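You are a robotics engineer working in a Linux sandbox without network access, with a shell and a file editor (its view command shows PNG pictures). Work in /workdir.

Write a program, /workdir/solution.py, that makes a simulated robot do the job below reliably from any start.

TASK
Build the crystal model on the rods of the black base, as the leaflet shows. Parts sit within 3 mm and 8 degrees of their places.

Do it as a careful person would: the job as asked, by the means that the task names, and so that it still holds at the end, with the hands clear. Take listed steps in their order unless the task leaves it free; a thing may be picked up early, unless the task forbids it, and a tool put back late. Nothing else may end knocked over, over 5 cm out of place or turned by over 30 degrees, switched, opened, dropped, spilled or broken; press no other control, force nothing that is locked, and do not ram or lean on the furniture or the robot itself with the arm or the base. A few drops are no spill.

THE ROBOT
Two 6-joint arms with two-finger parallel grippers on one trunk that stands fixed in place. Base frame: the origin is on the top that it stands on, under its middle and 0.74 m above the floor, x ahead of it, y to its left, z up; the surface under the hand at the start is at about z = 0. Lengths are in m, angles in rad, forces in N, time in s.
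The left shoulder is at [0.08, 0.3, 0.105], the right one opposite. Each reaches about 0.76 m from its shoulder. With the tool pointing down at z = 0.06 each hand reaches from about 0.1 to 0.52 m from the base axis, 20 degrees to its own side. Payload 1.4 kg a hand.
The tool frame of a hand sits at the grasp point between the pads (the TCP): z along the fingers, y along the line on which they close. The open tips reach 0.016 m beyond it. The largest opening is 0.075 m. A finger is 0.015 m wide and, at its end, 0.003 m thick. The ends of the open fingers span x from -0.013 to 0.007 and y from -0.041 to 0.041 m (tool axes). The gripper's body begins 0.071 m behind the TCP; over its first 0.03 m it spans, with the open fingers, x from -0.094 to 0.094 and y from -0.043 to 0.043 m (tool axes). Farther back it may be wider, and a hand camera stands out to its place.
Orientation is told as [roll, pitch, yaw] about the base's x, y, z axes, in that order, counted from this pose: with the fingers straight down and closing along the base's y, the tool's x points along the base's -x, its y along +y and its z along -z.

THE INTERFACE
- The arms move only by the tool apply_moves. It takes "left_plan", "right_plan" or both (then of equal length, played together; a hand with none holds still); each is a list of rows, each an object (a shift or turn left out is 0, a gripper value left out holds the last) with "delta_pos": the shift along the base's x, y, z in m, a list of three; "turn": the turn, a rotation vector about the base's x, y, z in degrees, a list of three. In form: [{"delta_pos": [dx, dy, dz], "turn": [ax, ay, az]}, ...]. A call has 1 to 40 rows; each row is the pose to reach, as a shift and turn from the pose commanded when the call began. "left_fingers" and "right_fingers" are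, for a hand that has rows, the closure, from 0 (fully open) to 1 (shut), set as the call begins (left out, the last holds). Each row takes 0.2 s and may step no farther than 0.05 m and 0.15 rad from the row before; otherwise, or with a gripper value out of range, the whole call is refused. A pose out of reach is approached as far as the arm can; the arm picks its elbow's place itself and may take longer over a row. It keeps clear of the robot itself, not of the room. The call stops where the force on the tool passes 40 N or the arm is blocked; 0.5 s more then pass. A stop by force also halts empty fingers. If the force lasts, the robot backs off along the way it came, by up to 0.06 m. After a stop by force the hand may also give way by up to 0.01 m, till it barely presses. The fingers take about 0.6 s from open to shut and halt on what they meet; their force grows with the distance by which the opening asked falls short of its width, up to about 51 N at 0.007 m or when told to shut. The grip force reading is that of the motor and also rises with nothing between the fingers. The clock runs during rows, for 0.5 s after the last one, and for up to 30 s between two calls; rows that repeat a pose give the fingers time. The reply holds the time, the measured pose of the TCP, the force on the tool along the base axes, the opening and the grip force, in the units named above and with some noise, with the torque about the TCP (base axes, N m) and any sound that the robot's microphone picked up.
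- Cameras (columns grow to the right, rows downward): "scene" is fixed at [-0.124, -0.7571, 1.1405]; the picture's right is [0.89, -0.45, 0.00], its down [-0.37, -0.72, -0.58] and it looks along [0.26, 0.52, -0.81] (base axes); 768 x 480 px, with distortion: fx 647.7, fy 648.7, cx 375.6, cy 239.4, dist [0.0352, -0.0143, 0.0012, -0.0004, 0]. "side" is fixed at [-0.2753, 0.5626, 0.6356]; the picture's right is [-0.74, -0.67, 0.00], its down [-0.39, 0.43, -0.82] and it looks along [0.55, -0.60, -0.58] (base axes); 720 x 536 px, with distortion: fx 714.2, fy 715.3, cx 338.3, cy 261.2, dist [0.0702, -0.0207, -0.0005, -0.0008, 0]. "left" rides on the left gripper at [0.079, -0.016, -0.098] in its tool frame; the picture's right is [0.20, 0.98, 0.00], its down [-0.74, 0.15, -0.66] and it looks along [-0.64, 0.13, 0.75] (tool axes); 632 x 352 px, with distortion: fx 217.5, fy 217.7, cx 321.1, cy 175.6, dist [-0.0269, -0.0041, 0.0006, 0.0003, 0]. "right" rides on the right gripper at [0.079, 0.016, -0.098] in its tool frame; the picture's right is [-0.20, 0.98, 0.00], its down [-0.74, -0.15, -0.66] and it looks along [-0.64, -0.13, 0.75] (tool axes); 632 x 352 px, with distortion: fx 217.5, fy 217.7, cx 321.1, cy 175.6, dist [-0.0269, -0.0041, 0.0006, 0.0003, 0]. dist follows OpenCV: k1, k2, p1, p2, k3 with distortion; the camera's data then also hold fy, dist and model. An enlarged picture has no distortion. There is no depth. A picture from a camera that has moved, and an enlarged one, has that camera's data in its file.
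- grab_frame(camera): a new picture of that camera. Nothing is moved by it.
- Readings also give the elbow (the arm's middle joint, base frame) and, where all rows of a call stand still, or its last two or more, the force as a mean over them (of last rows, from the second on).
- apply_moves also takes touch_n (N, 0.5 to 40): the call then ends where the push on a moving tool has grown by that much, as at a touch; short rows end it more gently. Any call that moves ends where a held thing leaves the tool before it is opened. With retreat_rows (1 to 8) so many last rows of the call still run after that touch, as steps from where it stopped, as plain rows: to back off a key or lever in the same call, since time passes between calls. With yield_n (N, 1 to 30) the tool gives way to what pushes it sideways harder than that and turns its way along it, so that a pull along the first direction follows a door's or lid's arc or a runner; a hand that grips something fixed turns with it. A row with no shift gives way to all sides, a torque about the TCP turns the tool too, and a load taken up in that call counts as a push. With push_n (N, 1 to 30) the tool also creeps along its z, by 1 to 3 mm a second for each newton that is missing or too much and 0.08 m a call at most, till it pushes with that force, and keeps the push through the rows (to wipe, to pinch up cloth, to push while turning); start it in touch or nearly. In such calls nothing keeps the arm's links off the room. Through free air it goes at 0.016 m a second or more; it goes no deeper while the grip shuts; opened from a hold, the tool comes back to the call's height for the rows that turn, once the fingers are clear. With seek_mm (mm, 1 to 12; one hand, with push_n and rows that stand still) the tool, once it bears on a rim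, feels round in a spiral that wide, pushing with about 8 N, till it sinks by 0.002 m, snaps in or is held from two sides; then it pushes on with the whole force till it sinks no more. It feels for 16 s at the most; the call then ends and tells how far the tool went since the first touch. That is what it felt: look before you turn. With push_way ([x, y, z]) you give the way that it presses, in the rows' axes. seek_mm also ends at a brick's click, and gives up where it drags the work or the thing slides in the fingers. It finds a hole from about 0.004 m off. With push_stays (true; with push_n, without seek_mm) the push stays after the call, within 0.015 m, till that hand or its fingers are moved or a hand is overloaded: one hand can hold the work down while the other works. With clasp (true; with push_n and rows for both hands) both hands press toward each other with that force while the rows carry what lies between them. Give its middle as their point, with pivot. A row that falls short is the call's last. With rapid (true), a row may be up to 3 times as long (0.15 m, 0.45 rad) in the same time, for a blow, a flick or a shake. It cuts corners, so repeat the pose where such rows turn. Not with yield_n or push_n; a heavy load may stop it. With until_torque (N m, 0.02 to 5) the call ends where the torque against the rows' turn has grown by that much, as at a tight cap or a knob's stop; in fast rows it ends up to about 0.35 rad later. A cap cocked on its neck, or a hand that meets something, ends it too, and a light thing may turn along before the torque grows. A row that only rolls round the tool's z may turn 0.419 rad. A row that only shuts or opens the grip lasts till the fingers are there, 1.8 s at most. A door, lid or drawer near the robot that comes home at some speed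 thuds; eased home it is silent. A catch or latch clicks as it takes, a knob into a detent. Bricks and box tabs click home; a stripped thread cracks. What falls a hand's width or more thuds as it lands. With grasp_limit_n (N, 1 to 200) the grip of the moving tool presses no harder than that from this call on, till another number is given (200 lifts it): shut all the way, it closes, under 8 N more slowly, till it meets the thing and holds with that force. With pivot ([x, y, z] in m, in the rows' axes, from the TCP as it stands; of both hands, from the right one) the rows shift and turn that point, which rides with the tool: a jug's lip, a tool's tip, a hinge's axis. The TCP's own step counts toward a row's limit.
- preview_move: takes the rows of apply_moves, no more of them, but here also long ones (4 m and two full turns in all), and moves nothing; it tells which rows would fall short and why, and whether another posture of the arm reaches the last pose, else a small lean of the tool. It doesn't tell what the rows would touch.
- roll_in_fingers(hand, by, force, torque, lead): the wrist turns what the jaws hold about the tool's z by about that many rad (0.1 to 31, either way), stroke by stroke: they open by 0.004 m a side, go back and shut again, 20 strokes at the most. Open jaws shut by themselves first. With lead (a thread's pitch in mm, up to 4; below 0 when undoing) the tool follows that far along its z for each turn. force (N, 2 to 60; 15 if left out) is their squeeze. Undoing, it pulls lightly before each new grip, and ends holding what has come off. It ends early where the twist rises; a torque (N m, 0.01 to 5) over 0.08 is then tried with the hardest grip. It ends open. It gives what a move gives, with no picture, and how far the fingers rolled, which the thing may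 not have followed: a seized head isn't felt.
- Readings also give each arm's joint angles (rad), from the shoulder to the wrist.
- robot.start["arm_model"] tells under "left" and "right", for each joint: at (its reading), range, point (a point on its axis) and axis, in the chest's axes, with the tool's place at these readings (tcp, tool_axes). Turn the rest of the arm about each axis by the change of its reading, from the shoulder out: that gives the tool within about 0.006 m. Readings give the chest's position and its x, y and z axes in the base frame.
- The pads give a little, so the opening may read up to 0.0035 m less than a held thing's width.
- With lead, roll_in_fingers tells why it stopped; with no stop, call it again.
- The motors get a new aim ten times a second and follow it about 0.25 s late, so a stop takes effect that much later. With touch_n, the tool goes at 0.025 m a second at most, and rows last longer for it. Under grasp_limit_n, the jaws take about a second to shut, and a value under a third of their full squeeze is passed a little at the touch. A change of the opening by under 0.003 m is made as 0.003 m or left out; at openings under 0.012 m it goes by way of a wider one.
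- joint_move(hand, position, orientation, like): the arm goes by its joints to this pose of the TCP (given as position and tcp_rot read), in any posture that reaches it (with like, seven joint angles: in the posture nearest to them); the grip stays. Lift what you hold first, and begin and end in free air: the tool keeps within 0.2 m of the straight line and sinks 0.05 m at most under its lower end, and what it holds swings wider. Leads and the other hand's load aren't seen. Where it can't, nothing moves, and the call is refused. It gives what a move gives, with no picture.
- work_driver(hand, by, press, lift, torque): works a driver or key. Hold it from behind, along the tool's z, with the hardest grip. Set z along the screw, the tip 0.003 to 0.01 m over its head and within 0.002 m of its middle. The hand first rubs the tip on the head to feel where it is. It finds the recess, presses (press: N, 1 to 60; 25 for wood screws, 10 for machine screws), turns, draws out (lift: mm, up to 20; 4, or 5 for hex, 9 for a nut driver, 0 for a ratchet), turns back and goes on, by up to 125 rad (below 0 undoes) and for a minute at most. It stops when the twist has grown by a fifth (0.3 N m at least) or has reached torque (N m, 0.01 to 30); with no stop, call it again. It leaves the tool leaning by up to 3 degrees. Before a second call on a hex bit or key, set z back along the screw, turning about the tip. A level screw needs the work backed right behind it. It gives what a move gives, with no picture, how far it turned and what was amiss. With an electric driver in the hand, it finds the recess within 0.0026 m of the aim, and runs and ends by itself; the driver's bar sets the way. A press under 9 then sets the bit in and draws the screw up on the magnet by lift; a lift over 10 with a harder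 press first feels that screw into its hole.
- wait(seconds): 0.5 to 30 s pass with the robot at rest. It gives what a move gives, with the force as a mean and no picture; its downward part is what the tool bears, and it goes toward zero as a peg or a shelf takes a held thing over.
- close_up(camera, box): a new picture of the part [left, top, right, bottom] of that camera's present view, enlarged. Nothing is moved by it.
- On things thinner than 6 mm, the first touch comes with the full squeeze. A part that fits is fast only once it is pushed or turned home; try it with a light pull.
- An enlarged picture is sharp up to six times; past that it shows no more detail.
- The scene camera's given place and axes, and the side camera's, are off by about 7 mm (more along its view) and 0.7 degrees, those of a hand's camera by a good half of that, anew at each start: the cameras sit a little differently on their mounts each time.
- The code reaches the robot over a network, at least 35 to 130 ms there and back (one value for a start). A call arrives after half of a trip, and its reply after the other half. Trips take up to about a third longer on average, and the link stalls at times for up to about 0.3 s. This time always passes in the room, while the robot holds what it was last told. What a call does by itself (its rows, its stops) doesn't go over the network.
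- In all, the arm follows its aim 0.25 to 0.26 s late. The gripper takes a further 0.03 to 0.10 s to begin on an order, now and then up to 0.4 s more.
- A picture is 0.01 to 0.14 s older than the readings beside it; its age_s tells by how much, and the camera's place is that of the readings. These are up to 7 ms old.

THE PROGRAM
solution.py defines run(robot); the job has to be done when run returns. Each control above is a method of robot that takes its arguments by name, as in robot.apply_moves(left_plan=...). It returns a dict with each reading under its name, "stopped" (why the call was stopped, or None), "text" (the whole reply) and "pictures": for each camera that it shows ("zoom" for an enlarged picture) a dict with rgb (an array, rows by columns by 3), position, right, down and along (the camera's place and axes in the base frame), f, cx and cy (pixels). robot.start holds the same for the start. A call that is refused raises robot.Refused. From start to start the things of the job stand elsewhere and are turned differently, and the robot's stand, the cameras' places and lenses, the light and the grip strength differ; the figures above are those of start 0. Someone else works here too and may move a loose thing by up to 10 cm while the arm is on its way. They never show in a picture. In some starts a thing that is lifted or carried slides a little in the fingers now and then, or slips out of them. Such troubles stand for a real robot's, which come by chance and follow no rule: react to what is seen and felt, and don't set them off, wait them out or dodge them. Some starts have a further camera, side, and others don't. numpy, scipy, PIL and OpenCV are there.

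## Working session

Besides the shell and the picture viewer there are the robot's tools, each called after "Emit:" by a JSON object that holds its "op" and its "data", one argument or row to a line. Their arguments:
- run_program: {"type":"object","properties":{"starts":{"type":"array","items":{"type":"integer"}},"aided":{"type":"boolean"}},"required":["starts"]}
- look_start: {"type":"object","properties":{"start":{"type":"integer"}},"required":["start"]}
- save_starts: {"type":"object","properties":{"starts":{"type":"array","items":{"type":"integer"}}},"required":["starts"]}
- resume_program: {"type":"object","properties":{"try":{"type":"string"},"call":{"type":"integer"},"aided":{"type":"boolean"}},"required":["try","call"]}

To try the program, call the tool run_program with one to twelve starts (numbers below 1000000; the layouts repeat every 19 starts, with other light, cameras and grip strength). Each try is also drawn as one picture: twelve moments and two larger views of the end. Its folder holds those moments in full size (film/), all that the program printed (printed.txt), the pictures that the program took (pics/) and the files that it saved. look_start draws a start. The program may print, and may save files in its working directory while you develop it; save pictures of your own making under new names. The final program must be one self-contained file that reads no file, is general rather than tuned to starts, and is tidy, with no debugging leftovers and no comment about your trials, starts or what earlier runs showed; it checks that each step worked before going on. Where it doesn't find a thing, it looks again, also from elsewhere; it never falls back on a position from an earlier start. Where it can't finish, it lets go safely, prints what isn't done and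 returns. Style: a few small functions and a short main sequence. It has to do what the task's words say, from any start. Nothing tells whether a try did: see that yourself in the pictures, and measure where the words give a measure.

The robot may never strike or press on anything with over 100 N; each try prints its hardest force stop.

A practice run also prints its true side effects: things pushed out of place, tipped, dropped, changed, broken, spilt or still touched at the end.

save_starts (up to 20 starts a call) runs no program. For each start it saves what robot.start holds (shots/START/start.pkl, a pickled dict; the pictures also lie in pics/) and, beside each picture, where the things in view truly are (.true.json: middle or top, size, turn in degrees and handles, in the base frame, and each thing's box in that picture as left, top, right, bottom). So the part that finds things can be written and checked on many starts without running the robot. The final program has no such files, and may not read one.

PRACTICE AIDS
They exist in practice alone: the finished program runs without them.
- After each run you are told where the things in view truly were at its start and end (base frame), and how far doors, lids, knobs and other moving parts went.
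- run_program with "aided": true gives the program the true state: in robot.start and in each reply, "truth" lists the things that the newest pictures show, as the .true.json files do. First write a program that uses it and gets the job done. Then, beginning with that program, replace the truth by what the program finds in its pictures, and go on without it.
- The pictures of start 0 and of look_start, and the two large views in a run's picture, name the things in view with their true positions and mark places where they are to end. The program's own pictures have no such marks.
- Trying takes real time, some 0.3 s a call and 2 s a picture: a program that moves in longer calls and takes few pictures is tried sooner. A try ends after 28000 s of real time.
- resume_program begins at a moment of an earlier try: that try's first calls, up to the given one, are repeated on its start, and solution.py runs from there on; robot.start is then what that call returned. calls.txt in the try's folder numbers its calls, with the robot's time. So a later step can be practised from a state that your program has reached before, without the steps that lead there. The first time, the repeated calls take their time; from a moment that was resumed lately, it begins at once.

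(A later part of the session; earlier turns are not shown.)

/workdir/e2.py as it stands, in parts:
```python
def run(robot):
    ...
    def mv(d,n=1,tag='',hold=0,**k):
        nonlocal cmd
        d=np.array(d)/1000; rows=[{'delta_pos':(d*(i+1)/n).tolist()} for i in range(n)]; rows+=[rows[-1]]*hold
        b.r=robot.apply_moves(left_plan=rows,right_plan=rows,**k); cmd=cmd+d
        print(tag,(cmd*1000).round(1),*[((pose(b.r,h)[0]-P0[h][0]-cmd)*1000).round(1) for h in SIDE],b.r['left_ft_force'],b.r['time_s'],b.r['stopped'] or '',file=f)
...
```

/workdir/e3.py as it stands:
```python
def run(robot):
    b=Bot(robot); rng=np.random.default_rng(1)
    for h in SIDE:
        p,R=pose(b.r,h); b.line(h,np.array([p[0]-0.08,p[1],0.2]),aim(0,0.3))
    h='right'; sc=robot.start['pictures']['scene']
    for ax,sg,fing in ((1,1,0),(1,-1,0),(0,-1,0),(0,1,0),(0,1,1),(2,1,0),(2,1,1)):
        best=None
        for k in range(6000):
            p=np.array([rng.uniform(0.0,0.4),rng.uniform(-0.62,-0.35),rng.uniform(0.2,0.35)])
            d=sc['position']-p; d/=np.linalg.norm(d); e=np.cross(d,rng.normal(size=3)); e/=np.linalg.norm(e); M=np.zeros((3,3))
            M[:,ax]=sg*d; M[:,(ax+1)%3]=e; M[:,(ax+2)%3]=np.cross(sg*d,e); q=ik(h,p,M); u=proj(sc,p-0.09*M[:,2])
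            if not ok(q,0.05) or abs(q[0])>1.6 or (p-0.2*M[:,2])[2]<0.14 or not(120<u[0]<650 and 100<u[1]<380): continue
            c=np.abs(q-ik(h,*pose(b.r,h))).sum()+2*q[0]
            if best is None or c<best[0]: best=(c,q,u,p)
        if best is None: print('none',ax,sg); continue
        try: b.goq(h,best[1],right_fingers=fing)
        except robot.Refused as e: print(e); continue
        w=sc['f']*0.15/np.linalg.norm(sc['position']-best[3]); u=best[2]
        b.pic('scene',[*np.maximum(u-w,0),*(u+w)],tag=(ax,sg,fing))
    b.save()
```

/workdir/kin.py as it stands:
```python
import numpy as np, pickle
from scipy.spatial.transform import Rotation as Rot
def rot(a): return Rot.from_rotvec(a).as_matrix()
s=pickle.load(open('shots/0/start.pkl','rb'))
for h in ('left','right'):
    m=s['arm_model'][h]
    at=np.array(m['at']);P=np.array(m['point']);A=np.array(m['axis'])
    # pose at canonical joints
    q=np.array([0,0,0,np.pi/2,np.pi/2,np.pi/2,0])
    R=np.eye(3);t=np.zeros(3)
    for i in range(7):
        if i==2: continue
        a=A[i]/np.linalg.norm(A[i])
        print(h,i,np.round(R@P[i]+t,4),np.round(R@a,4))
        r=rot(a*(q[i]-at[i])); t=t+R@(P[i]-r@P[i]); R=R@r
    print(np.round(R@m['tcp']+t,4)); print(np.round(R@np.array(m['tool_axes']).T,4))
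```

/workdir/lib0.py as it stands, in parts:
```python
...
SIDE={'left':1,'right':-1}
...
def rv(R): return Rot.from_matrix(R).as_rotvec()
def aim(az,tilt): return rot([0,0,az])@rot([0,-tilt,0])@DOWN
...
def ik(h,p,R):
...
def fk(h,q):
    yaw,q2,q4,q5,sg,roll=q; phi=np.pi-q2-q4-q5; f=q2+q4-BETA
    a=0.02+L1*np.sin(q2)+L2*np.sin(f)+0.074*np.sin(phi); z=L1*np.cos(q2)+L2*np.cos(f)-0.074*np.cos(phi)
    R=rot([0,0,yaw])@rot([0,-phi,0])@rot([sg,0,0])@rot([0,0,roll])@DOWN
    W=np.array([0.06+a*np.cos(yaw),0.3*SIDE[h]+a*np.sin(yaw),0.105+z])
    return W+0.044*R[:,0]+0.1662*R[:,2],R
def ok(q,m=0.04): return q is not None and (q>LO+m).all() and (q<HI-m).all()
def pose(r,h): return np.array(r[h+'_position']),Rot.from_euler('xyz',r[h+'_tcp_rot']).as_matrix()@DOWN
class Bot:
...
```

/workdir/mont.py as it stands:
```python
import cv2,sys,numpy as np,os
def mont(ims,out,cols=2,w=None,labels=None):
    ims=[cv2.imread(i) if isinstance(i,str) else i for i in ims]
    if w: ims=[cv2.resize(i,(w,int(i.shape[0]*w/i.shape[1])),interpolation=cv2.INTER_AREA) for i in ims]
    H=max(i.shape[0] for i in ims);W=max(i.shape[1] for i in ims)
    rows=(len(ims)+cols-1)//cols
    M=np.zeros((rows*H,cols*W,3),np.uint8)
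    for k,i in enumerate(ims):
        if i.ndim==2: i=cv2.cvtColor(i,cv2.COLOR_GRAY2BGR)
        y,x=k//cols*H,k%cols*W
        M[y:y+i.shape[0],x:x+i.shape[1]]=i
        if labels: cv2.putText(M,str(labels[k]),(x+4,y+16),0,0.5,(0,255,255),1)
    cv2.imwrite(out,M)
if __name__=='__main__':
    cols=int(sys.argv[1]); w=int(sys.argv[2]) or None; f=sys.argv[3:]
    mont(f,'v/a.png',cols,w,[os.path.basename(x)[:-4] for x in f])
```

View /workdir/v/a.png

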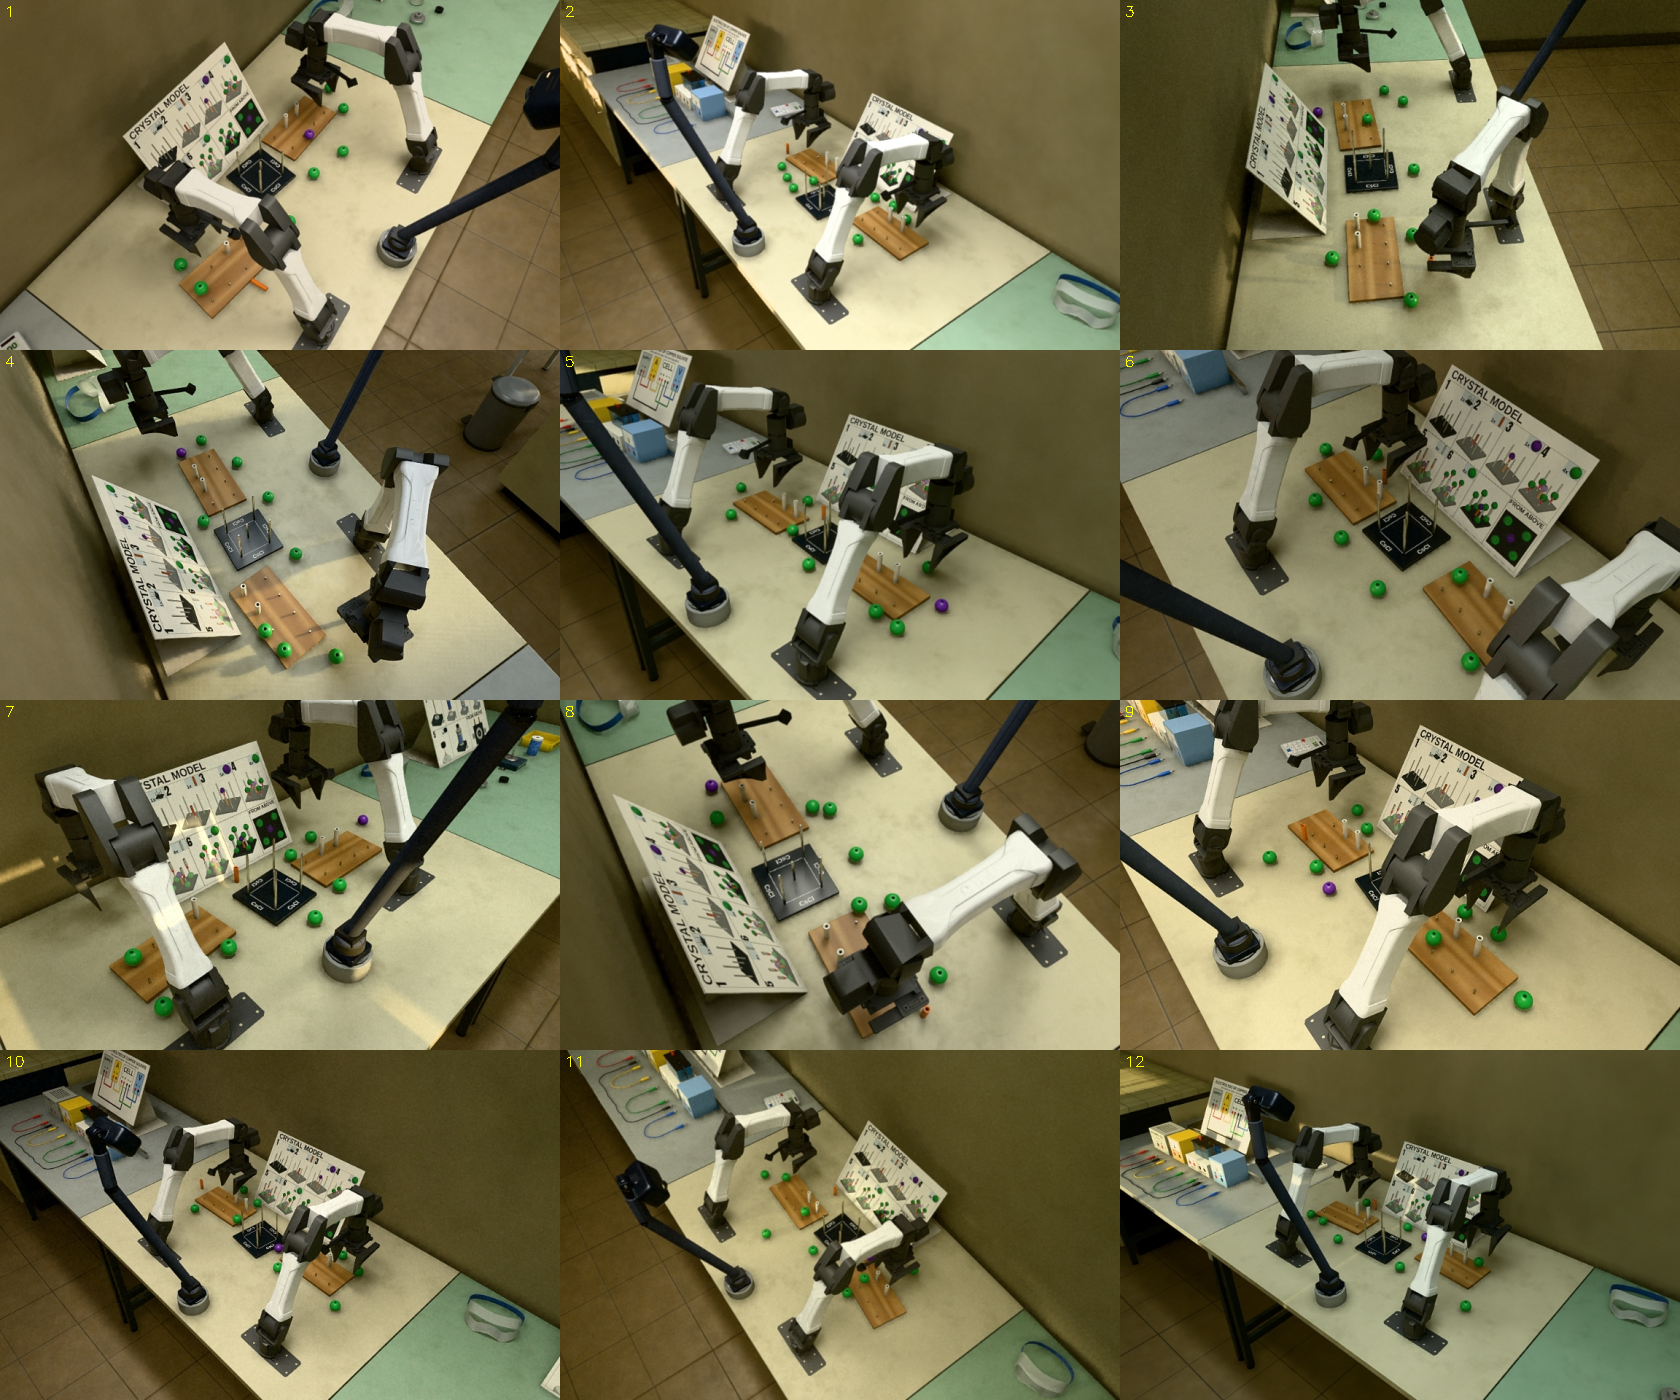

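```bash
cd /workdir && df -h . | tail -1; du -sh runs; mkdir -p old src && mv t*.py e?.py kin.py old/ ; head -c 1200 runs/004_start24/calls.txt; python3 - <<'E'
import pickle,numpy as np
from lib0 import *
for i in (0,3,7):
    s=pickle.load(open(f'shots/{i}/start.pkl','rb'))
    for h in SIDE:
        p,R=pose(s,h); c=s['pictures'][h]
        print(h,R.T@(np.array(c['position'])-p),rv(R.T@np.array([c['right'],c['down'],c['along']]).T), c['position'],c['right'])
print({k:v for k,v in c.items() if k!='rgb'})
for r in (0.1,0.15,0.2,0.25):
  for z in (0.2,0.25,0.3,0.35):
    print(r,z,[t for t in range(-50,60,5) if ok(ik('left',np.array([0.06+r,0.3,z]),aim(0,np.radians(t))),0.05)])
E
```

```text
/dev/vda        252G  1.9G   80G   3% /
243M	runs
1 1.2 s apply_moves
2 2.4 s apply_moves
3 4.5 s apply_moves
4 6.5 s apply_moves
5 9.5 s apply_moves
6 9.5 s grab_frame
7 9.6 s close_up
8 12.0 s apply_moves
9 12.0 s grab_frame
10 12.1 s close_up
11 14.3 s apply_moves
12 14.3 s grab_frame
13 14.4 s close_up
14 16.5 s apply_moves
15 16.6 s grab_frame
16 16.6 s close_up
17 18.8 s apply_moves
18 18.9 s grab_frame
19 19.0 s close_up
20 20.3 s apply_moves
21 20.4 s grab_frame
22 20.5 s close_up
23 23.0 s apply_moves
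24 23.1 s grab_frame
25 23.2 s close_up
26 25.1 s apply_moves
27 25.2 s grab_frame
28 25.3 s close_up
29 27.3 s apply_moves
30 27.3 s grab_frame
31 27.4 s close_up
32 29.8 s apply_moves
33 29.8 s grab_frame
34 29.9 s close_up
35 31.7 s apply_moves
36 31.8 s grab_frame
37 31.8 s close_up
38 33.6 s apply_moves
39 33.7 s grab_frame
40 33.7 s close_up
41 35.7 s apply_moves
42 35.8 s grab_frame
43 35.8 s close_up
44 37.6 s apply_moves
45 37.7 s grab_frame
46 37.8 s close_up
47 39.9 s apply_moves
48 40.0 s grab_frame
49 40.1 s close_up
50 42.1 s apply_moves
51 42.1 s grab_frame
52 42.2 s close_up
53 43.6 s apply_moves
54 43.6 s grab_frame
55 43.7 s close_up
56 45.5 s apply_moves
57 45.5 s grab_frame
58 45.6 s close_up
59 47.0 s apleft [ 0.0786 -0.0158 -0.0982] [-0.5985 -0.489   1.3048] [0.3194 0.2799 0.2172] [-0.2036  0.979  -0.0015]
right [ 0.0781  0.016  -0.0983] [-0.5144 -0.632   1.6894] [ 0.322  -0.2828  0.2199] [0.1839 0.9829 0.0028]
left [ 0.0789 -0.016  -0.0982] [-0.599  -0.4906  1.303 ] [0.1355 0.4981 0.2109] [-0.2036  0.9791  0.0027]
right [ 0.0781  0.0169 -0.0984] [-0.5144 -0.635   1.6894] [ 0.3223 -0.2792  0.22  ] [0.2084 0.978  0.0011]
left [ 0.0785 -0.016  -0.098 ] [-0.5983 -0.4886  1.3031] [0.3207 0.28   0.2096] [-0.2034  0.9791 -0.0086]
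right [ 0.0788  0.0158 -0.098 ] [-0.5143 -0.6343  1.6901] [ 0.3204 -0.2809  0.2221] [ 0.2068  0.9784 -0.    ]
{'position': array([ 0.3204, -0.2809,  0.2221]), 'right': array([ 0.2068,  0.9784, -0.    ]), 'down': array([ 0.7556, -0.1597,  0.6352]), 'along': array([ 0.6215, -0.1314, -0.7723]), 'f': 217.5, 'cx': 321.1, 'cy': 175.6, 'fy': 217.7, 'dist': array([-0.0269, -0.0041,  0.0006,  0.0003,  0.    ]), 'model': 'radial', 'age_s': 0.04}
0.1 0.2 [30, 35, 40, 45, 50]
0.1 0.25 [45, 50]
0.1 0.3 []
0.1 0.35 []
0.15 0.2 [20, 25, 30, 35, 40, 45, 50, 55]
0.15 0.25 [30, 35, 40, 45, 50, 55]
0.15 0.3 [45, 50, 55]
0.15 0.35 [55]
0.2 0.2 [10, 15, 20, 25, 30, 35, 40, 45, 50, 55]
0.2 0.25 [25, 30, 35, 40, 45, 50, 55]
0.2 0.3 [35, 40, 45, 50, 55]
0.2 0.35 [50, 55]
0.25 0.2 [10, 15, 20, 25, 30, 35, 40, 45, 50, 55]
0.25 0.25 [25, 30, 35, 40, 45, 50, 55]
0.25 0.3 [35, 40, 45, 50, 55]
0.25 0.35 [45, 50, 55]
```

```bash
cd /workdir && cat > src/a_geo.py <<'E'
"""Builds the CsCl crystal model: threads spacers and balls on the rods in the leaflet's order."""
import cv2
import numpy as np
from scipy.optimize import least_squares
from scipy.spatial import cKDTree
from scipy.spatial.transform import Rotation

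X, Y, UP = np.eye(3)
RNG = np.random.default_rng(0)

# The kit.
PLATE_TOP, PLATE_HALF, SQUARE_HALF = 0.012, 0.075, 0.0445
ROD_RADIUS = 0.003
ROD_TIPS = np.array([[0, 0, 0.088]] + [[x, y, 0.133] for x in (-0.045, 0.045) for y in (-0.045, 0.045)])

# The arms.
DOWN = np.diag([-1.0, 1.0, -1.0])
UPPER_ARM, FOREARM, CRANK = 0.264, np.hypot(0.245, 0.06), np.arctan2(0.06, 0.245)
WRIST_LINK, TCP_FROM_WRIST = 0.074, np.array([0.044, 0, 0.1662])
LIMITS = np.array([[-2.0, -1.5, 0.08, -1.5, -1.5, -2.0], [2.0, 2.0, 2.95, 1.5, 1.5, 2.0]])
FINGERTIPS = np.array([[0.0053, -0.039, 0.016], [0.0053, 0.039, 0.016]])
WIDEST = 0.075


# ---------------------------------------------------------------- geometry

def norm(v):
    return np.linalg.norm(v, axis=-1)


def unit(v):
    return v / (norm(v)[..., None] + 1e-12)


def turn(vector):
    return Rotation.from_rotvec(vector).as_matrix()


def turn_of(matrix):
    return Rotation.from_matrix(matrix).as_rotvec()


def about(axis, angle):
    return turn(np.multiply.outer(angle, axis))


def grid(*axes):
    return np.stack(np.meshgrid(*axes, indexing="ij"), -1)


def placed(points, p, R):
    """Points of a body at each of the given poses."""
    return points @ np.swapaxes(R, -1, -2) + p[..., None, :]


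def hand_axes(heading, lean):
    """Tool axes with level jaws, the fingers leaning from straight down toward the heading."""
    return about(UP, heading) @ about(Y, -lean) @ DOWN


def links(side, q):
    """Shoulder, elbow, end of the forearm and wrist for the joint angles q."""
    yaw, lift, bend, pitch = q.T[:4]
    out = np.stack([np.cos(yaw), np.sin(yaw), 0 * yaw], -1)
    chain = [np.array([0.06, 0.3 * side, 0.105]) + 0.02 * out]
    for length, angle in (UPPER_ARM, lift), (FOREARM, lift + bend - CRANK), (WRIST_LINK, lift + bend + pitch):
        chain.append(chain[-1] + length * (out * np.sin(angle)[..., None] + UP * np.cos(angle)[..., None]))
    return np.stack(chain)


def forward(side, q):
    yaw, lift, bend, pitch, sway, roll = q.T
    R = about(UP, yaw) @ about(Y, lift + bend + pitch - np.pi) @ about(X, sway) @ about(UP, roll) @ DOWN
    return links(side, q)[-1] + R @ TCP_FROM_WRIST, R


def inverse(side, p, R):
    """Joint angles for tool poses; a pose out of reach gives a stretched arm, outside LIMITS."""
    x, y, z = (p - R @ TCP_FROM_WRIST - [0.06, 0.3 * side, 0.105]).T
    yaw = np.arctan2(y, x)
    M = about(UP, -yaw) @ R
    lean, sway = np.arctan2(M[..., 0, 2], -M[..., 2, 2]), np.arcsin(np.clip(M[..., 1, 2], -1, 1))
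    M = about(X, -sway) @ about(Y, lean) @ M @ DOWN
    r, z = np.hypot(x, y) - 0.02 - WRIST_LINK * np.sin(lean), z + WRIST_LINK * np.cos(lean)
    cosine = (r * r + z * z - UPPER_ARM ** 2 - FOREARM ** 2) / (2 * UPPER_ARM * FOREARM)
    elbow = np.arccos(np.clip(cosine, -1, 1))
    lift = np.arctan2(r, z) - np.arctan2(FOREARM * np.sin(elbow), UPPER_ARM + FOREARM * np.cos(elbow))
    bend = elbow + CRANK
    return np.stack([yaw, lift, bend, np.pi - lean - lift - bend, sway, np.arctan2(M[..., 1, 0], M[..., 0, 0])], -1)


def shell(low, high, step):
    """Points on the faces of a box."""
    points = grid(*[np.linspace(a, b, int((b - a) / step) + 2) for a, b in zip(low, high)]).reshape(-1, 3)
    return points[(np.isclose(points, low) | np.isclose(points, high)).any(1)]


def hand_shape(side, opening):
    """Surface points of the gripper with its camera, in the tool frame."""
    finger = np.vstack([shell([max(-0.006 - back, -0.095), opening / 2, 0.016 - back],
                              [0.007, opening / 2 + 0.003 + 0.25 * back, 0.016 - back], 0.009)
                        for back in np.arange(0, 0.08, 0.007)])
    return np.vstack([np.unique(finger, axis=0), np.unique(finger, axis=0) * [1, -1, 1],
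                      shell([-0.097, -0.044, -0.087], [0.007, 0.044, -0.064], 0.012),
                      shell([-0.1, -0.032, -0.2], [-0.014, 0.032, -0.09], 0.025),
                      shell([-0.015, -0.018, -0.122], [0.075, 0.018, -0.11], 0.015),
                      shell([0.071, -0.018 * side - 0.016, -0.124], [0.103, -0.018 * side + 0.016, -0.092], 0.012)])
E
sed -i 's/LIMITS = .*/LIMITS = np.array([[-2.0, -1.5, 0.45, -1.5, -1.5, -2.0], [2.0, 2.0, 2.98, 1.5, 1.5, 2.0]])/' src/a_geo.py
cat > chk.py <<'E'
exec(open('src/a_geo.py').read())
import lib0,pickle,time
q=RNG.uniform(LIMITS[0],LIMITS[1],(2000,6)); p,R=forward(1,q)
print(max(abs(lib0.fk('left',a)[0]-b).max() for a,b in zip(q,p)), np.median(abs(inverse(1,p,R)-q).max(1)), inverse(1,p[0],R[0]).shape, forward(1,q[0])[0].shape)
print(len(hand_shape(1,0.05)))
L=pickle.load(open('runs/004_start24/log.pkl','rb'))
for l in L[:2]: print({k:v for k,v in l['pic'].items() if k!='rgb'},l['pic']['rgb'].shape)
for h,s in (('left',1),('right',-1)):
    A=[]
    for l in L:
        if l['cam']==h:
            p,R=lib0.pose(l['r'],h); c=l['pic']; A.append(np.r_[R.T@(c['position']-p),turn_of(R.T@np.array([c['right'],c['down'],c['along']]).T)])
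    print(np.median(A,0).round(4),np.std(A,0).round(4))
E
python3 chk.py
```

```text
3.3306690738754696e-16 6.661338147750939e-16 (6,) (3,)
990
{'position': array([0.0669, 0.0849, 0.2308]), 'right': array([-0.0403,  0.9847, -0.1699]), 'down': array([0.2904, 0.1742, 0.9409]), 'along': array([ 0.9561, -0.0113, -0.2929]), 'f': 217.5, 'cx': 321.1, 'cy': 175.6, 'fy': 217.7, 'dist': array([-0.0269, -0.0041,  0.0006,  0.0003,  0.    ]), 'model': 'radial', 'age_s': 0.098} (352, 632, 3)
{'position': array([0.0665, 0.0848, 0.2308]), 'right': array([-0.0388,  0.9847, -0.1698]), 'down': array([0.2907, 0.1737, 0.9409]), 'along': array([ 0.956 , -0.0129, -0.293 ]), 'f': 492.3, 'cx': 373.9, 'cy': 288.8, 'age_s': 0.124} (351, 632, 3)
[ 0.0785 -0.0161 -0.098  -0.5992 -0.487   1.303 ] [0.0003 0.0002 0.0002 0.0013 0.0011 0.001 ]
[ 0.0786  0.0157 -0.0984 -0.5149 -0.6314  1.6899] [0.0003 0.0003 0.0002 0.0011 0.001  0.0012]
```

```bash
cd /workdir && cat > src/b_arm.py <<'E'


# ---------------------------------------------------------------- arms

class Trouble(Exception):
    """A step did not work out."""


class Arm:
    """One arm. Its poses are true ones: the readings corrected by the calibration."""

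    def __init__(self, robot, name, side):
        self.robot, self.name, self.side = robot, name, side
        self.offsets, self.mount_error = np.zeros(6), np.zeros(6)
        self.load = np.zeros((0, 3))
        self.take(robot.start)
        self.command = self.read

    def take(self, reply):
        R = Rotation.from_euler("xyz", reply[self.name + "_tcp_rot"]).as_matrix() @ DOWN
        self.read = inverse(self.side, np.array(reply[self.name + "_position"]), R)
        self.opening = reply[self.name + "_opening"]

    @property
    def q(self):
        return self.read + self.offsets

    @property
    def pose(self):
        return forward(self.side, self.q)

    def mount(self, error):
        """The camera's place and axes (right, down, along) in the tool frame."""
        along, right = unit(np.array([[-0.6427, 0.1333 * self.side, 0.7545], [0.2031 * self.side, 0.9792, 0]]))
        axes = np.array([right, np.cross(along, right), along]).T
        return [0.0786, -0.016 * self.side, -0.0982] + error[:3], turn(error[3:]) @ axes

    def camera(self, q, error=None):
        p, R = forward(self.side, q)
        place, axes = self.mount(self.mount_error if error is None else error)
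        return p + R @ place, R @ axes

    def reaches(self, q):
        return np.all([(a > LIMITS[0]) & (a < LIMITS[1]) for a in (q, q - self.offsets)], axis=(0, -1))

    def shape(self):
        return np.vstack([hand_shape(self.side, self.opening), self.load])

    def play(self, commands, **options):
        """Send joint commands as rows; tells whether they ran without a stop."""
        (p0, R0), (p, R) = forward(self.side, self.command), forward(self.side, np.array(commands))
        rows = [{"delta_pos": d.tolist(), "turn": t.tolist()} for d, t in zip(p - p0, np.degrees(turn_of(R @ R0.T)))]
        reply = self.robot.apply_moves(**{self.name + "_plan": rows}, **options)
        self.take(reply)
        self.command = self.read if reply["stopped"] else commands[-1]
        return not reply["stopped"]

    def travel(self, waypoints):
        """Move through free air, joint by joint in step."""
        commands = [self.command]
        for goal in waypoints:
            p, R = forward(self.side, np.linspace(commands[-1], goal - self.offsets, 20))
            stride = max(norm(np.diff(p, axis=0)).max() / 0.04, norm(turn_of(R[1:] @ R[:-1].swapaxes(1, 2))).max() / 0.13)
            commands += list(np.linspace(commands[-1], goal - self.offsets, int(20 * stride) + 2)[1:])
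        commands.append(commands[-1])
        for first in range(1, len(commands), 40):
            if not self.play(commands[first:first + 40]):
                raise Trouble(f"the {self.name} arm was stopped on its way")
        self.command = self.command + 0.3 * (self.read - self.command)

    def slide(self, p, R, stride=0.012, **options):
        """Move straight to a pose nearby, allowing for the present lag behind the command."""
        p0, R0 = self.pose
        swing = turn_of(R @ R0.T)
        t = np.linspace(0, 1, int(max(norm(p - p0) / stride, norm(swing) / 0.08)) + 2)[1:, None]
        path = inverse(self.side, p0 + t * (p - p0), turn(t * swing) @ R0)
        return self.play(path + self.command - self.q, **options)

    def settle(self, p, R, tolerance=0.001):
        for _ in range(5):
            if norm(self.pose[0] - p) < tolerance or not self.slide(p, R):
                return

    def jaws(self, opening, force=200, rows=3):
        self.play([self.command] * rows, grasp_limit_n=force, **{self.name + "_fingers": 1 - opening / WIDEST})

    def look(self, points=None, border=12):
        """A picture from this hand, enlarged on the points if there are any."""
        if points is None:
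            return View(self, self.robot.grab_frame(camera=self.name)["pictures"][self.name])
        pixels = wide_pixels(points, *self.camera(self.q))
        low, high = pixels.min(0) - border, pixels.max(0) + border
        size = np.minimum(PICTURE * max(*(high - low) / PICTURE, 1 / 6), PICTURE)
        corner = np.clip((low + high - size) / 2, 0, PICTURE - size)
        reply = self.robot.close_up(camera=self.name, box=[int(v) for v in (*corner, *corner + size)])
        return View(self, reply["pictures"]["zoom"])


# ---------------------------------------------------------------- pictures

PICTURE, FOCAL, CENTRE = np.array([632, 352]), 217.5, np.array([321.1, 175.6])


def wide_pixels(points, p, R):
    local = (points - p[..., None, :]) @ R
    return CENTRE + FOCAL * local[..., :2] / np.maximum(local[..., 2:], 1e-3)


def blur(image, sigma):
    return cv2.GaussianBlur(image, (0, 0), sigma)


class View:
    """A hand camera's picture without distortion, with the place that it was taken from."""

    def __init__(self, arm, picture):
        self.arm, self.f, self.centre = arm, picture["f"], np.array([picture["cx"], picture["cy"]])
        rgb = picture["rgb"]
        if "dist" in picture:
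            K = np.array([[self.f, 0, self.centre[0]], [0, self.f, self.centre[1]], [0, 0, 1]])
            rgb = cv2.undistort(rgb, K, np.array(picture["dist"]))
        self.rgb = rgb.astype(np.float32)
        self.grey = self.rgb.mean(2)
        place, axes = arm.mount(np.zeros(6))
        tool = np.array([picture[k] for k in ("right", "down", "along")]).T @ axes.T
        self.read = inverse(arm.side, picture["position"] - tool @ place, tool)
        self.place()

    def place(self):
        self.p, self.R = self.arm.camera(self.read + self.arm.offsets)

    def pixels(self, points):
        local = (points - self.p) @ self.R
        return self.centre + self.f * local[..., :2] / np.maximum(local[..., 2:], 1e-3)

    def rays(self, pixels):
        flat = (pixels - self.centre) / self.f
        return unit(flat @ self.R.T[:2] + self.R[:, 2])

    def scale(self, point):
        """Pixels to the metre at a point."""
        return self.f / norm(point - self.p)

    def at(self, image, points):
        """The image's values where the points appear; NaN outside the picture."""
        pixels = self.pixels(points).reshape(-1, 2).astype(np.float32)
        table = np.resize(pixels, (len(pixels) // 1024 + 1, 1024, 2))
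        values = cv2.remap(image, table, None, cv2.INTER_LINEAR, borderValue=[np.nan] * 4)
        return values.reshape(-1, *image.shape[2:])[:len(pixels)].reshape(points.shape[:-1] + image.shape[2:])
E
cat > src/c_base.py <<'E'


# ---------------------------------------------------------------- the base

def on_base(base, points):
    """Points of the base, whose pose is [x, y, rise, turn vector], in the room."""
    return points @ turn(base[3:]).T + base[:3]


def square(half, count=40):
    """Points on the four sides of a square on the plate, and the sides' outward normals."""
    normals = np.repeat([X, Y, -X, -Y], count, axis=0)
    along = np.tile(np.linspace(-0.85, 0.85, count), 4)[:, None]
    return half * (normals + along * np.cross(UP, normals)) + PLATE_TOP * UP, normals


def spot_base(view, around, reach):
    """Rough pose of the base: where a bright square outline on a dark ground fits best."""
    steps = np.arange(-reach - 0.06, reach + 0.06, 0.001)
    top = np.nan_to_num(view.at(view.grey, grid(around[0] + steps, around[1] + steps, [PLATE_TOP])[:, :, 0]), nan=255)
    ground = cv2.morphologyEx(top, cv2.MORPH_OPEN, np.ones((7, 7)))
    lines = blur(cv2.dilate(np.sqrt(np.clip((top - ground) / (ground + 25), 0, 1)), np.ones((3, 3))), 1.5)
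    found = []
    for yaw in np.radians(np.arange(-45, 45, 3)):
        radius = np.abs(grid(*[np.arange(-60, 61) / 1000] * 2) @ about(UP, yaw)[:2, :2]).max(-1)
        ring, field = np.abs(radius - SQUARE_HALF) < 0.002, radius < 0.056
        score = cv2.filter2D(lines, -1, ring / ring.sum() - field / field.sum())
        score -= cv2.filter2D(ground, -1, field / field.sum()) / 1000
        i, j = np.unravel_index(score[60:-60, 60:-60].argmax(), score[60:-60, 60:-60].shape)
        found.append((score[i + 60, j + 60], around[0] + steps[i + 60], around[1] + steps[j + 60], 0, 0, 0, yaw))
    return np.array(max(found)[1:])


def fit_base(view, base):
    """Pose of the base from its white square, and the share of the square that was seen."""
    points, normals = square(SQUARE_HALF)
    image, start = blur(view.grey, max(0.7, 0.0005 * view.scale(base[:3]))), base
    for reach in 30, 20, 10, 5, 5:
        shifts = np.arange(-reach - 12, reach + 13)[:, None] * 0.0002
        line = on_base(base, (points[:, None] + shifts * normals[:, None]).reshape(-1, 3)).reshape(len(points), -1, 3)
        profile = np.nan_to_num(view.at(image, line))
        ridge = profile[:, 12:-12] - np.maximum(profile[:, :-24], profile[:, 24:])
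        seen = ridge.max(1) > 6
        weights = np.clip(ridge - 0.7 * ridge.max(1, keepdims=True), 1e-6, None)[..., None]
        rays = unit((line[:, 12:-12] * weights).sum(1) / weights.sum(1) - view.p)[seen]

        def misses(b):
            across = unit(np.cross(rays, np.cross(UP, normals[seen]) @ turn(b[3:]).T))
            return np.r_[((on_base(b, points[seen]) - view.p) * across).sum(1) * 1000, (b - start) * [3, 3, 3, 1, 1, 1]]

        fit = least_squares(misses, base, loss="cauchy", f_scale=reach / 25, x_scale=[1] * 3 + [10] * 3)
        base = fit.x
    return base, (np.abs(fit.fun[:-6]) < 0.35).sum() / len(points)


def find_fingertips(views):
    """Pixels of the two open fingertips, which stay put while the background changes."""
    stack = np.percentile([v.grey for v in views], 70, axis=0).astype(np.float32)
    tips = []
    for guess in wide_pixels(FINGERTIPS, *views[0].arm.mount(np.zeros(6))):
        corner = guess.astype(int) - [35, 30]
        patch = cv2.resize(stack[corner[1]:, corner[0]:][:70, :70], None, fx=4, fy=4, interpolation=cv2.INTER_CUBIC)
        dark = patch < 0.6 * np.percentile(patch[-60:], 10) + 0.4 * np.median(patch[:100])
        count, labels = cv2.connectedComponents(cv2.morphologyEx(np.uint8(dark), cv2.MORPH_OPEN, np.ones((5, 5))))
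        rows, columns = np.nonzero(labels == 1 + np.bincount(labels[-60:].ravel(), minlength=count)[1:].argmax())
        tips.append(corner + np.array([columns[rows < rows.min() + 8].mean() + 0.5, rows.min()]) / 4 - 0.5)
    return np.array(tips)


def calibrate(arms, sightings, fingertips, base):
    """Fit joint offsets, camera mounts and the base's pose to (view, base as seen in it) pairs."""
    relative = [(v, (b[:3] + 0.05 * turn(b[3:])[:, 2] - v.p) @ v.R, v.R.T @ turn(b[3:])) for v, b in sightings]

    def misses(x):
        errors = dict(zip(arms, x[3:].reshape(2, 12)))
        out = [x[3:] / np.tile([0.04] * 6 + [0.005] * 3 + [0.01] * 3, 2)]
        out += [2 * (wide_pixels(FINGERTIPS, *a.mount(errors[a][6:])) - fingertips[a]).ravel() for a in arms]
        for view, middle, axes in relative:
            p, R = view.arm.camera(view.read + errors[view.arm][:6], errors[view.arm][6:])
            twist = turn_of(R @ axes @ about(UP, -x[2]))
            out += [(p + R @ middle - [x[0], x[1], 0.05]) * 800, twist * 200]
        return np.concatenate(out)

    fit = least_squares(misses, np.r_[base[[0, 1, 5]], np.zeros(24)], loss="soft_l1", x_scale=0.01)
    for arm, error in zip(arms, fit.x[3:].reshape(2, 12)):
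        arm.offsets, arm.mount_error = error[:6], error[6:]
    return np.array([*fit.x[:2], 0, 0, 0, fit.x[2]])
E
cat > chk.py <<'E'
for f in 'a_geo b_arm c_base'.split(): exec(open(f'src/{f}.py').read())
import pickle,time
np.set_printoptions(precision=4,suppress=True,linewidth=200)
class Fake: pass
for run,c,yaw in (('004_start24',[0.4,0.022],-4),('004_start32',[0.421,-0.09],-1)):
    L=pickle.load(open(f'runs/{run}/log.pkl','rb')); rb=Fake(); rb.start=L[0]['r']
    arms=[Arm(rb,'left',1),Arm(rb,'right',-1)]; A={a.name:a for a in arms}
    S=[];t=time.time()
    for l in L:
        if l['tag']=='calz':
            v=View(A[l['cam']],l['pic']); b=spot_base(v,np.array(c),0.06); b2,n=fit_base(v,b); S.append((v,b2))
            if n<0.7: print('low',n,b,b2)
    print('t',(time.time()-t)/len(S))
    tips={a:find_fingertips([View(a,l['pic']) for l in L if l['tag']=='cal' and l['cam']==a.name][:7]) for a in arms}
    for sel in (slice(0,None),slice(0,None,3),slice(1,None,3),slice(2,None,3)):
        t=time.time()
        for a in arms: a.offsets*=0; a.mount_error*=0
        for v,b in S: v.place()
        rel=[((b[:3]+0.1*turn(b[3:])[:,2]-v.p)@v.R,v.R.T@turn(b[3:])) for v,b in S]
        base=calibrate(arms,S[sel],tips,S[0][1]); E=[]
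        for (v,b),(m,ax) in zip(S,rel):
            v.place(); E.append(np.r_[(v.p+v.R@m-base[:3]-[0,0,.1])*1000,np.degrees(turn_of(v.R@ax@about(UP,-base[5])))])
        print(base[:2],np.degrees(base[5]).round(1),'rms',np.sqrt((np.array(E)**2).mean(0)).round(2),round(time.time()-t,1))
        for a in arms: print('   ',np.degrees(a.offsets).round(1),(a.mount_error[:3]*1000).round(1),np.degrees(a.mount_error[3:]).round(1))
E
python3 chk.py
```

```text
low 0.6375 [ 0.384   0.018   0.      0.      0.     -0.0524] [ 0.3928  0.0172 -0.005  -0.0452 -0.05   -0.0746]
low 0.2125 [ 0.43    0.046   0.      0.      0.     -0.5236] [ 0.4227  0.0359  0.0062 -0.0693 -0.0984 -0.5741]
t 0.2532630942084573
[0.3991 0.0189] -5.0 rms [5.68 3.59 3.43 1.03 0.97 4.81] 4.3
    [-1.1  0.1  0.1 -0.3  1.3 -1.5] [-1.2  2.   3.4] [-0.7 -0.4  0.2]
    [-0.8  0.   0.3  1.8 -1.2 -3.3] [ 2.7  0.1 -3.2] [-0.1 -0.4  0.1]
[0.3984 0.0176] -5.0 rms [5.8  3.81 3.44 1.05 0.98 4.82] 1.6
    [-1.2 -0.1  0.1 -0.3  0.8 -1.8] [-1.6  1.1  4.5] [-1.1 -0.5 -0.1]
    [-0.9 -0.4  0.6  1.8 -1.1 -3. ] [ 2.2  0.4 -2.9] [-0.1 -0.3  0.2]
[0.3993 0.0201] -4.8 rms [5.73 3.52 3.5  1.05 0.98 4.84] 1.8
    [-0.9 -0.3  0.2 -0.2  1.2 -1.5] [-1.9  2.5  3.7] [-0.6 -0.2  0.1]
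    [-0.7  0.1  0.   1.9 -1.3 -3.1] [ 2.  -0.  -3.1] [-0.2 -0.2  0.2]
[0.4013 0.019 ] -5.1 rms [5.59 3.74 3.41 1.03 0.97 4.8 ] 1.5
    [-1.1  0.2 -0.  -0.4  1.5 -1.7] [-1.7  2.6  4.1] [-0.5 -0.4  0.1]
    [-0.9  0.3  0.1  1.7 -1.1 -3.2] [ 2.7  0.  -2.5] [-0.2 -0.6  0.2]
low 0.19375 [ 0.424  -0.034   0.      0.      0.     -0.6283] [ 0.4021  0.0088  0.0316  0.1441  0.042  -0.5591]
low 0.5875 [ 0.401 -0.056  0.     0.     0.     0.   ] [ 0.4012 -0.0667 -0.0086 -0.0371  0.0684 -0.0535]
low 0.50625 [ 0.392  -0.031   0.      0.      0.     -0.0524] [ 0.3714 -0.0011  0.018   0.0397  0.0322  0.0044]
low 0.61875 [ 0.413  -0.085   0.      0.      0.     -0.0524] [ 0.4064 -0.0909  0.0081 -0.0645 -0.0346 -0.0863]
low 0.6 [ 0.404 -0.094  0.     0.     0.     0.   ] [ 0.4039 -0.0958  0.0019 -0.0912 -0.0398 -0.0708]
low 0.6 [ 0.399  -0.096   0.      0.      0.     -0.0524] [ 0.4093 -0.0966 -0.0088 -0.0674 -0.0372 -0.0687]
low 0.5125 [ 0.41  -0.088  0.     0.     0.     0.   ] [ 0.4213 -0.0903 -0.0074  0.0312 -0.0433  0.0348]
low 0.55625 [ 0.409 -0.086  0.     0.     0.     0.   ] [ 0.4156 -0.0847 -0.0038 -0.0588 -0.0644 -0.0518]
low 0.58125 [ 0.401 -0.096  0.     0.     0.     0.   ] [ 0.4067 -0.0956 -0.0041 -0.0804 -0.0583 -0.0668]
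low 0.5875 [ 0.415 -0.09   0.     0.     0.     0.   ] [ 0.4182 -0.0896 -0.0017  0.0951 -0.0543  0.0441]
low 0.6125 [ 0.4   -0.097  0.     0.     0.     0.   ] [ 0.4015 -0.0984  0.0001 -0.0854 -0.0381 -0.0718]
low 0.56875 [ 0.411 -0.087  0.     0.     0.     0.   ] [ 0.4213 -0.0893 -0.0072  0.0559 -0.0568  0.0412]
low 0.6 [ 0.396 -0.093  0.     0.     0.     0.   ] [ 0.4125 -0.0925 -0.0106 -0.0527 -0.0276 -0.052 ]
low 0.61875 [ 0.395 -0.087  0.     0.     0.     0.   ] [ 0.408  -0.0837 -0.0084 -0.0304 -0.0075 -0.0415]
low 0.48125 [ 0.389 -0.094  0.     0.     0.     0.   ] [ 0.3678 -0.0986  0.0147 -0.0249  0.0406 -0.0091]
low 0.65625 [ 0.404 -0.09   0.     0.     0.     0.   ] [ 0.4071 -0.0901 -0.0018  0.0061 -0.0142  0.0087]
low 0.6 [ 0.404 -0.09   0.     0.     0.     0.   ] [ 0.4164 -0.0882 -0.0096 -0.0411 -0.0422 -0.0578]
low 0.59375 [ 0.4   -0.091  0.     0.     0.     0.   ] [ 0.4079 -0.0897 -0.0058 -0.0716 -0.0611 -0.0603]
low 0.59375 [ 0.405 -0.091  0.     0.     0.     0.   ] [ 0.4097 -0.0902 -0.0029 -0.0653 -0.0449 -0.0643]
t 0.2562030011957342
[ 0.4199 -0.0906] -1.5 rms [11.32 13.31  8.67  2.5   1.96  5.12] 4.5
    [-0.  -1.6  2.5 -2.  -2.  -1. ] [-12.3   0.6   8.8] [-0.2 -0.2 -0.4]
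    [-0.8  0.6 -1.4 -0.2 -0.4  0.7] [ 0.3 -9.7 -0.5] [-1.4  0.6 -0. ]
[ 0.4079 -0.0734] -1.3 rms [14.24 10.89  8.49  2.61  1.64  5.14] 2.0
    [ 0.  -6.2  7.3 -2.3 -2.  -0.9] [-13.1   0.4   9.7] [-0.2 -0.1 -0.3]
    [ 2.   0.2 -1.4 -0.7  0.4 -1.1] [-2.4 -3.9 -1. ] [0.6 1.7 0.9]
[ 0.4137 -0.1011] -2.5 rms [11.27 14.72  8.86  2.32  2.3   5.13] 1.7
    [-1.2 -0.9  1.5 -1.7 -2.1 -0.8] [-13.1  -0.1  10. ] [-0.4 -0.2 -0.3]
    [-1.1 -2.7  2.2 -1.5  0.3  0.7] [ 0.9 -4.5  1.5] [0.5 0.  0.7]
[ 0.4243 -0.0965] -1.6 rms [11.33 14.21  9.39  2.47  2.04  5.11] 1.3
    [-0.2 -0.2  0.6 -1.5 -1.8 -0.8] [-13.1   1.    9.8] [ 0.1 -0.1 -0.2]
    [-2.1  0.4 -1.3 -0.2 -0.4  0.9] [  0.4 -11.1   0.3] [-1.9  0.4 -0.3]
```

```bash
cd /workdir && cat > dv.py <<'E'
import pickle,time,sys,glob,os
for f in sorted(glob.glob('/workdir/src/[a-y]_*.py')): exec(compile(open(f).read(),f,'exec'))
from mont import mont
np.set_printoptions(precision=4,suppress=True,linewidth=200)
class Fake: pass
def img(v,k=1): 
    a=np.ascontiguousarray(v.rgb[...,::-1].clip(0,255).astype(np.uint8)); return a if k==1 else cv2.resize(a,None,fx=k,fy=k,interpolation=cv2.INTER_CUBIC)
def dots(im,v,P,col=(0,0,255),k=1,r=0):
    for u in v.pixels(np.reshape(P,(-1,3))):
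        if np.abs(u).max()<5000: cv2.circle(im,tuple(int(round(a)) for a in (u+0.5)*k-0.5),r,col,-1)
    return im
E
cat > chk.py <<'E'
from dv import *
ims=[]
for run,c,yaw in (('004_start24',[0.4,0.022],-4),('004_start32',[0.421,-0.09],-1)):
    L=pickle.load(open(f'runs/{run}/log.pkl','rb')); rb=Fake(); rb.start=L[0]['r']
    arms=[Arm(rb,'left',1),Arm(rb,'right',-1)]; A={a.name:a for a in arms}
    for l in L:
        if l['tag']=='calz':
            v=View(A[l['cam']],l['pic']); b=spot_base(v,np.array(c),0.06); b2,n=fit_base(v,b)
            if n<0.59: ims.append(dots(dots(img(v),v,on_base(b,square(SQUARE_HALF)[0])),v,on_base(b2,square(SQUARE_HALF)[0]),(0,255,0)))
mont(ims[:9],'v/a.png',3,632)
E
python3 chk.py
```

```text
(no output)
```

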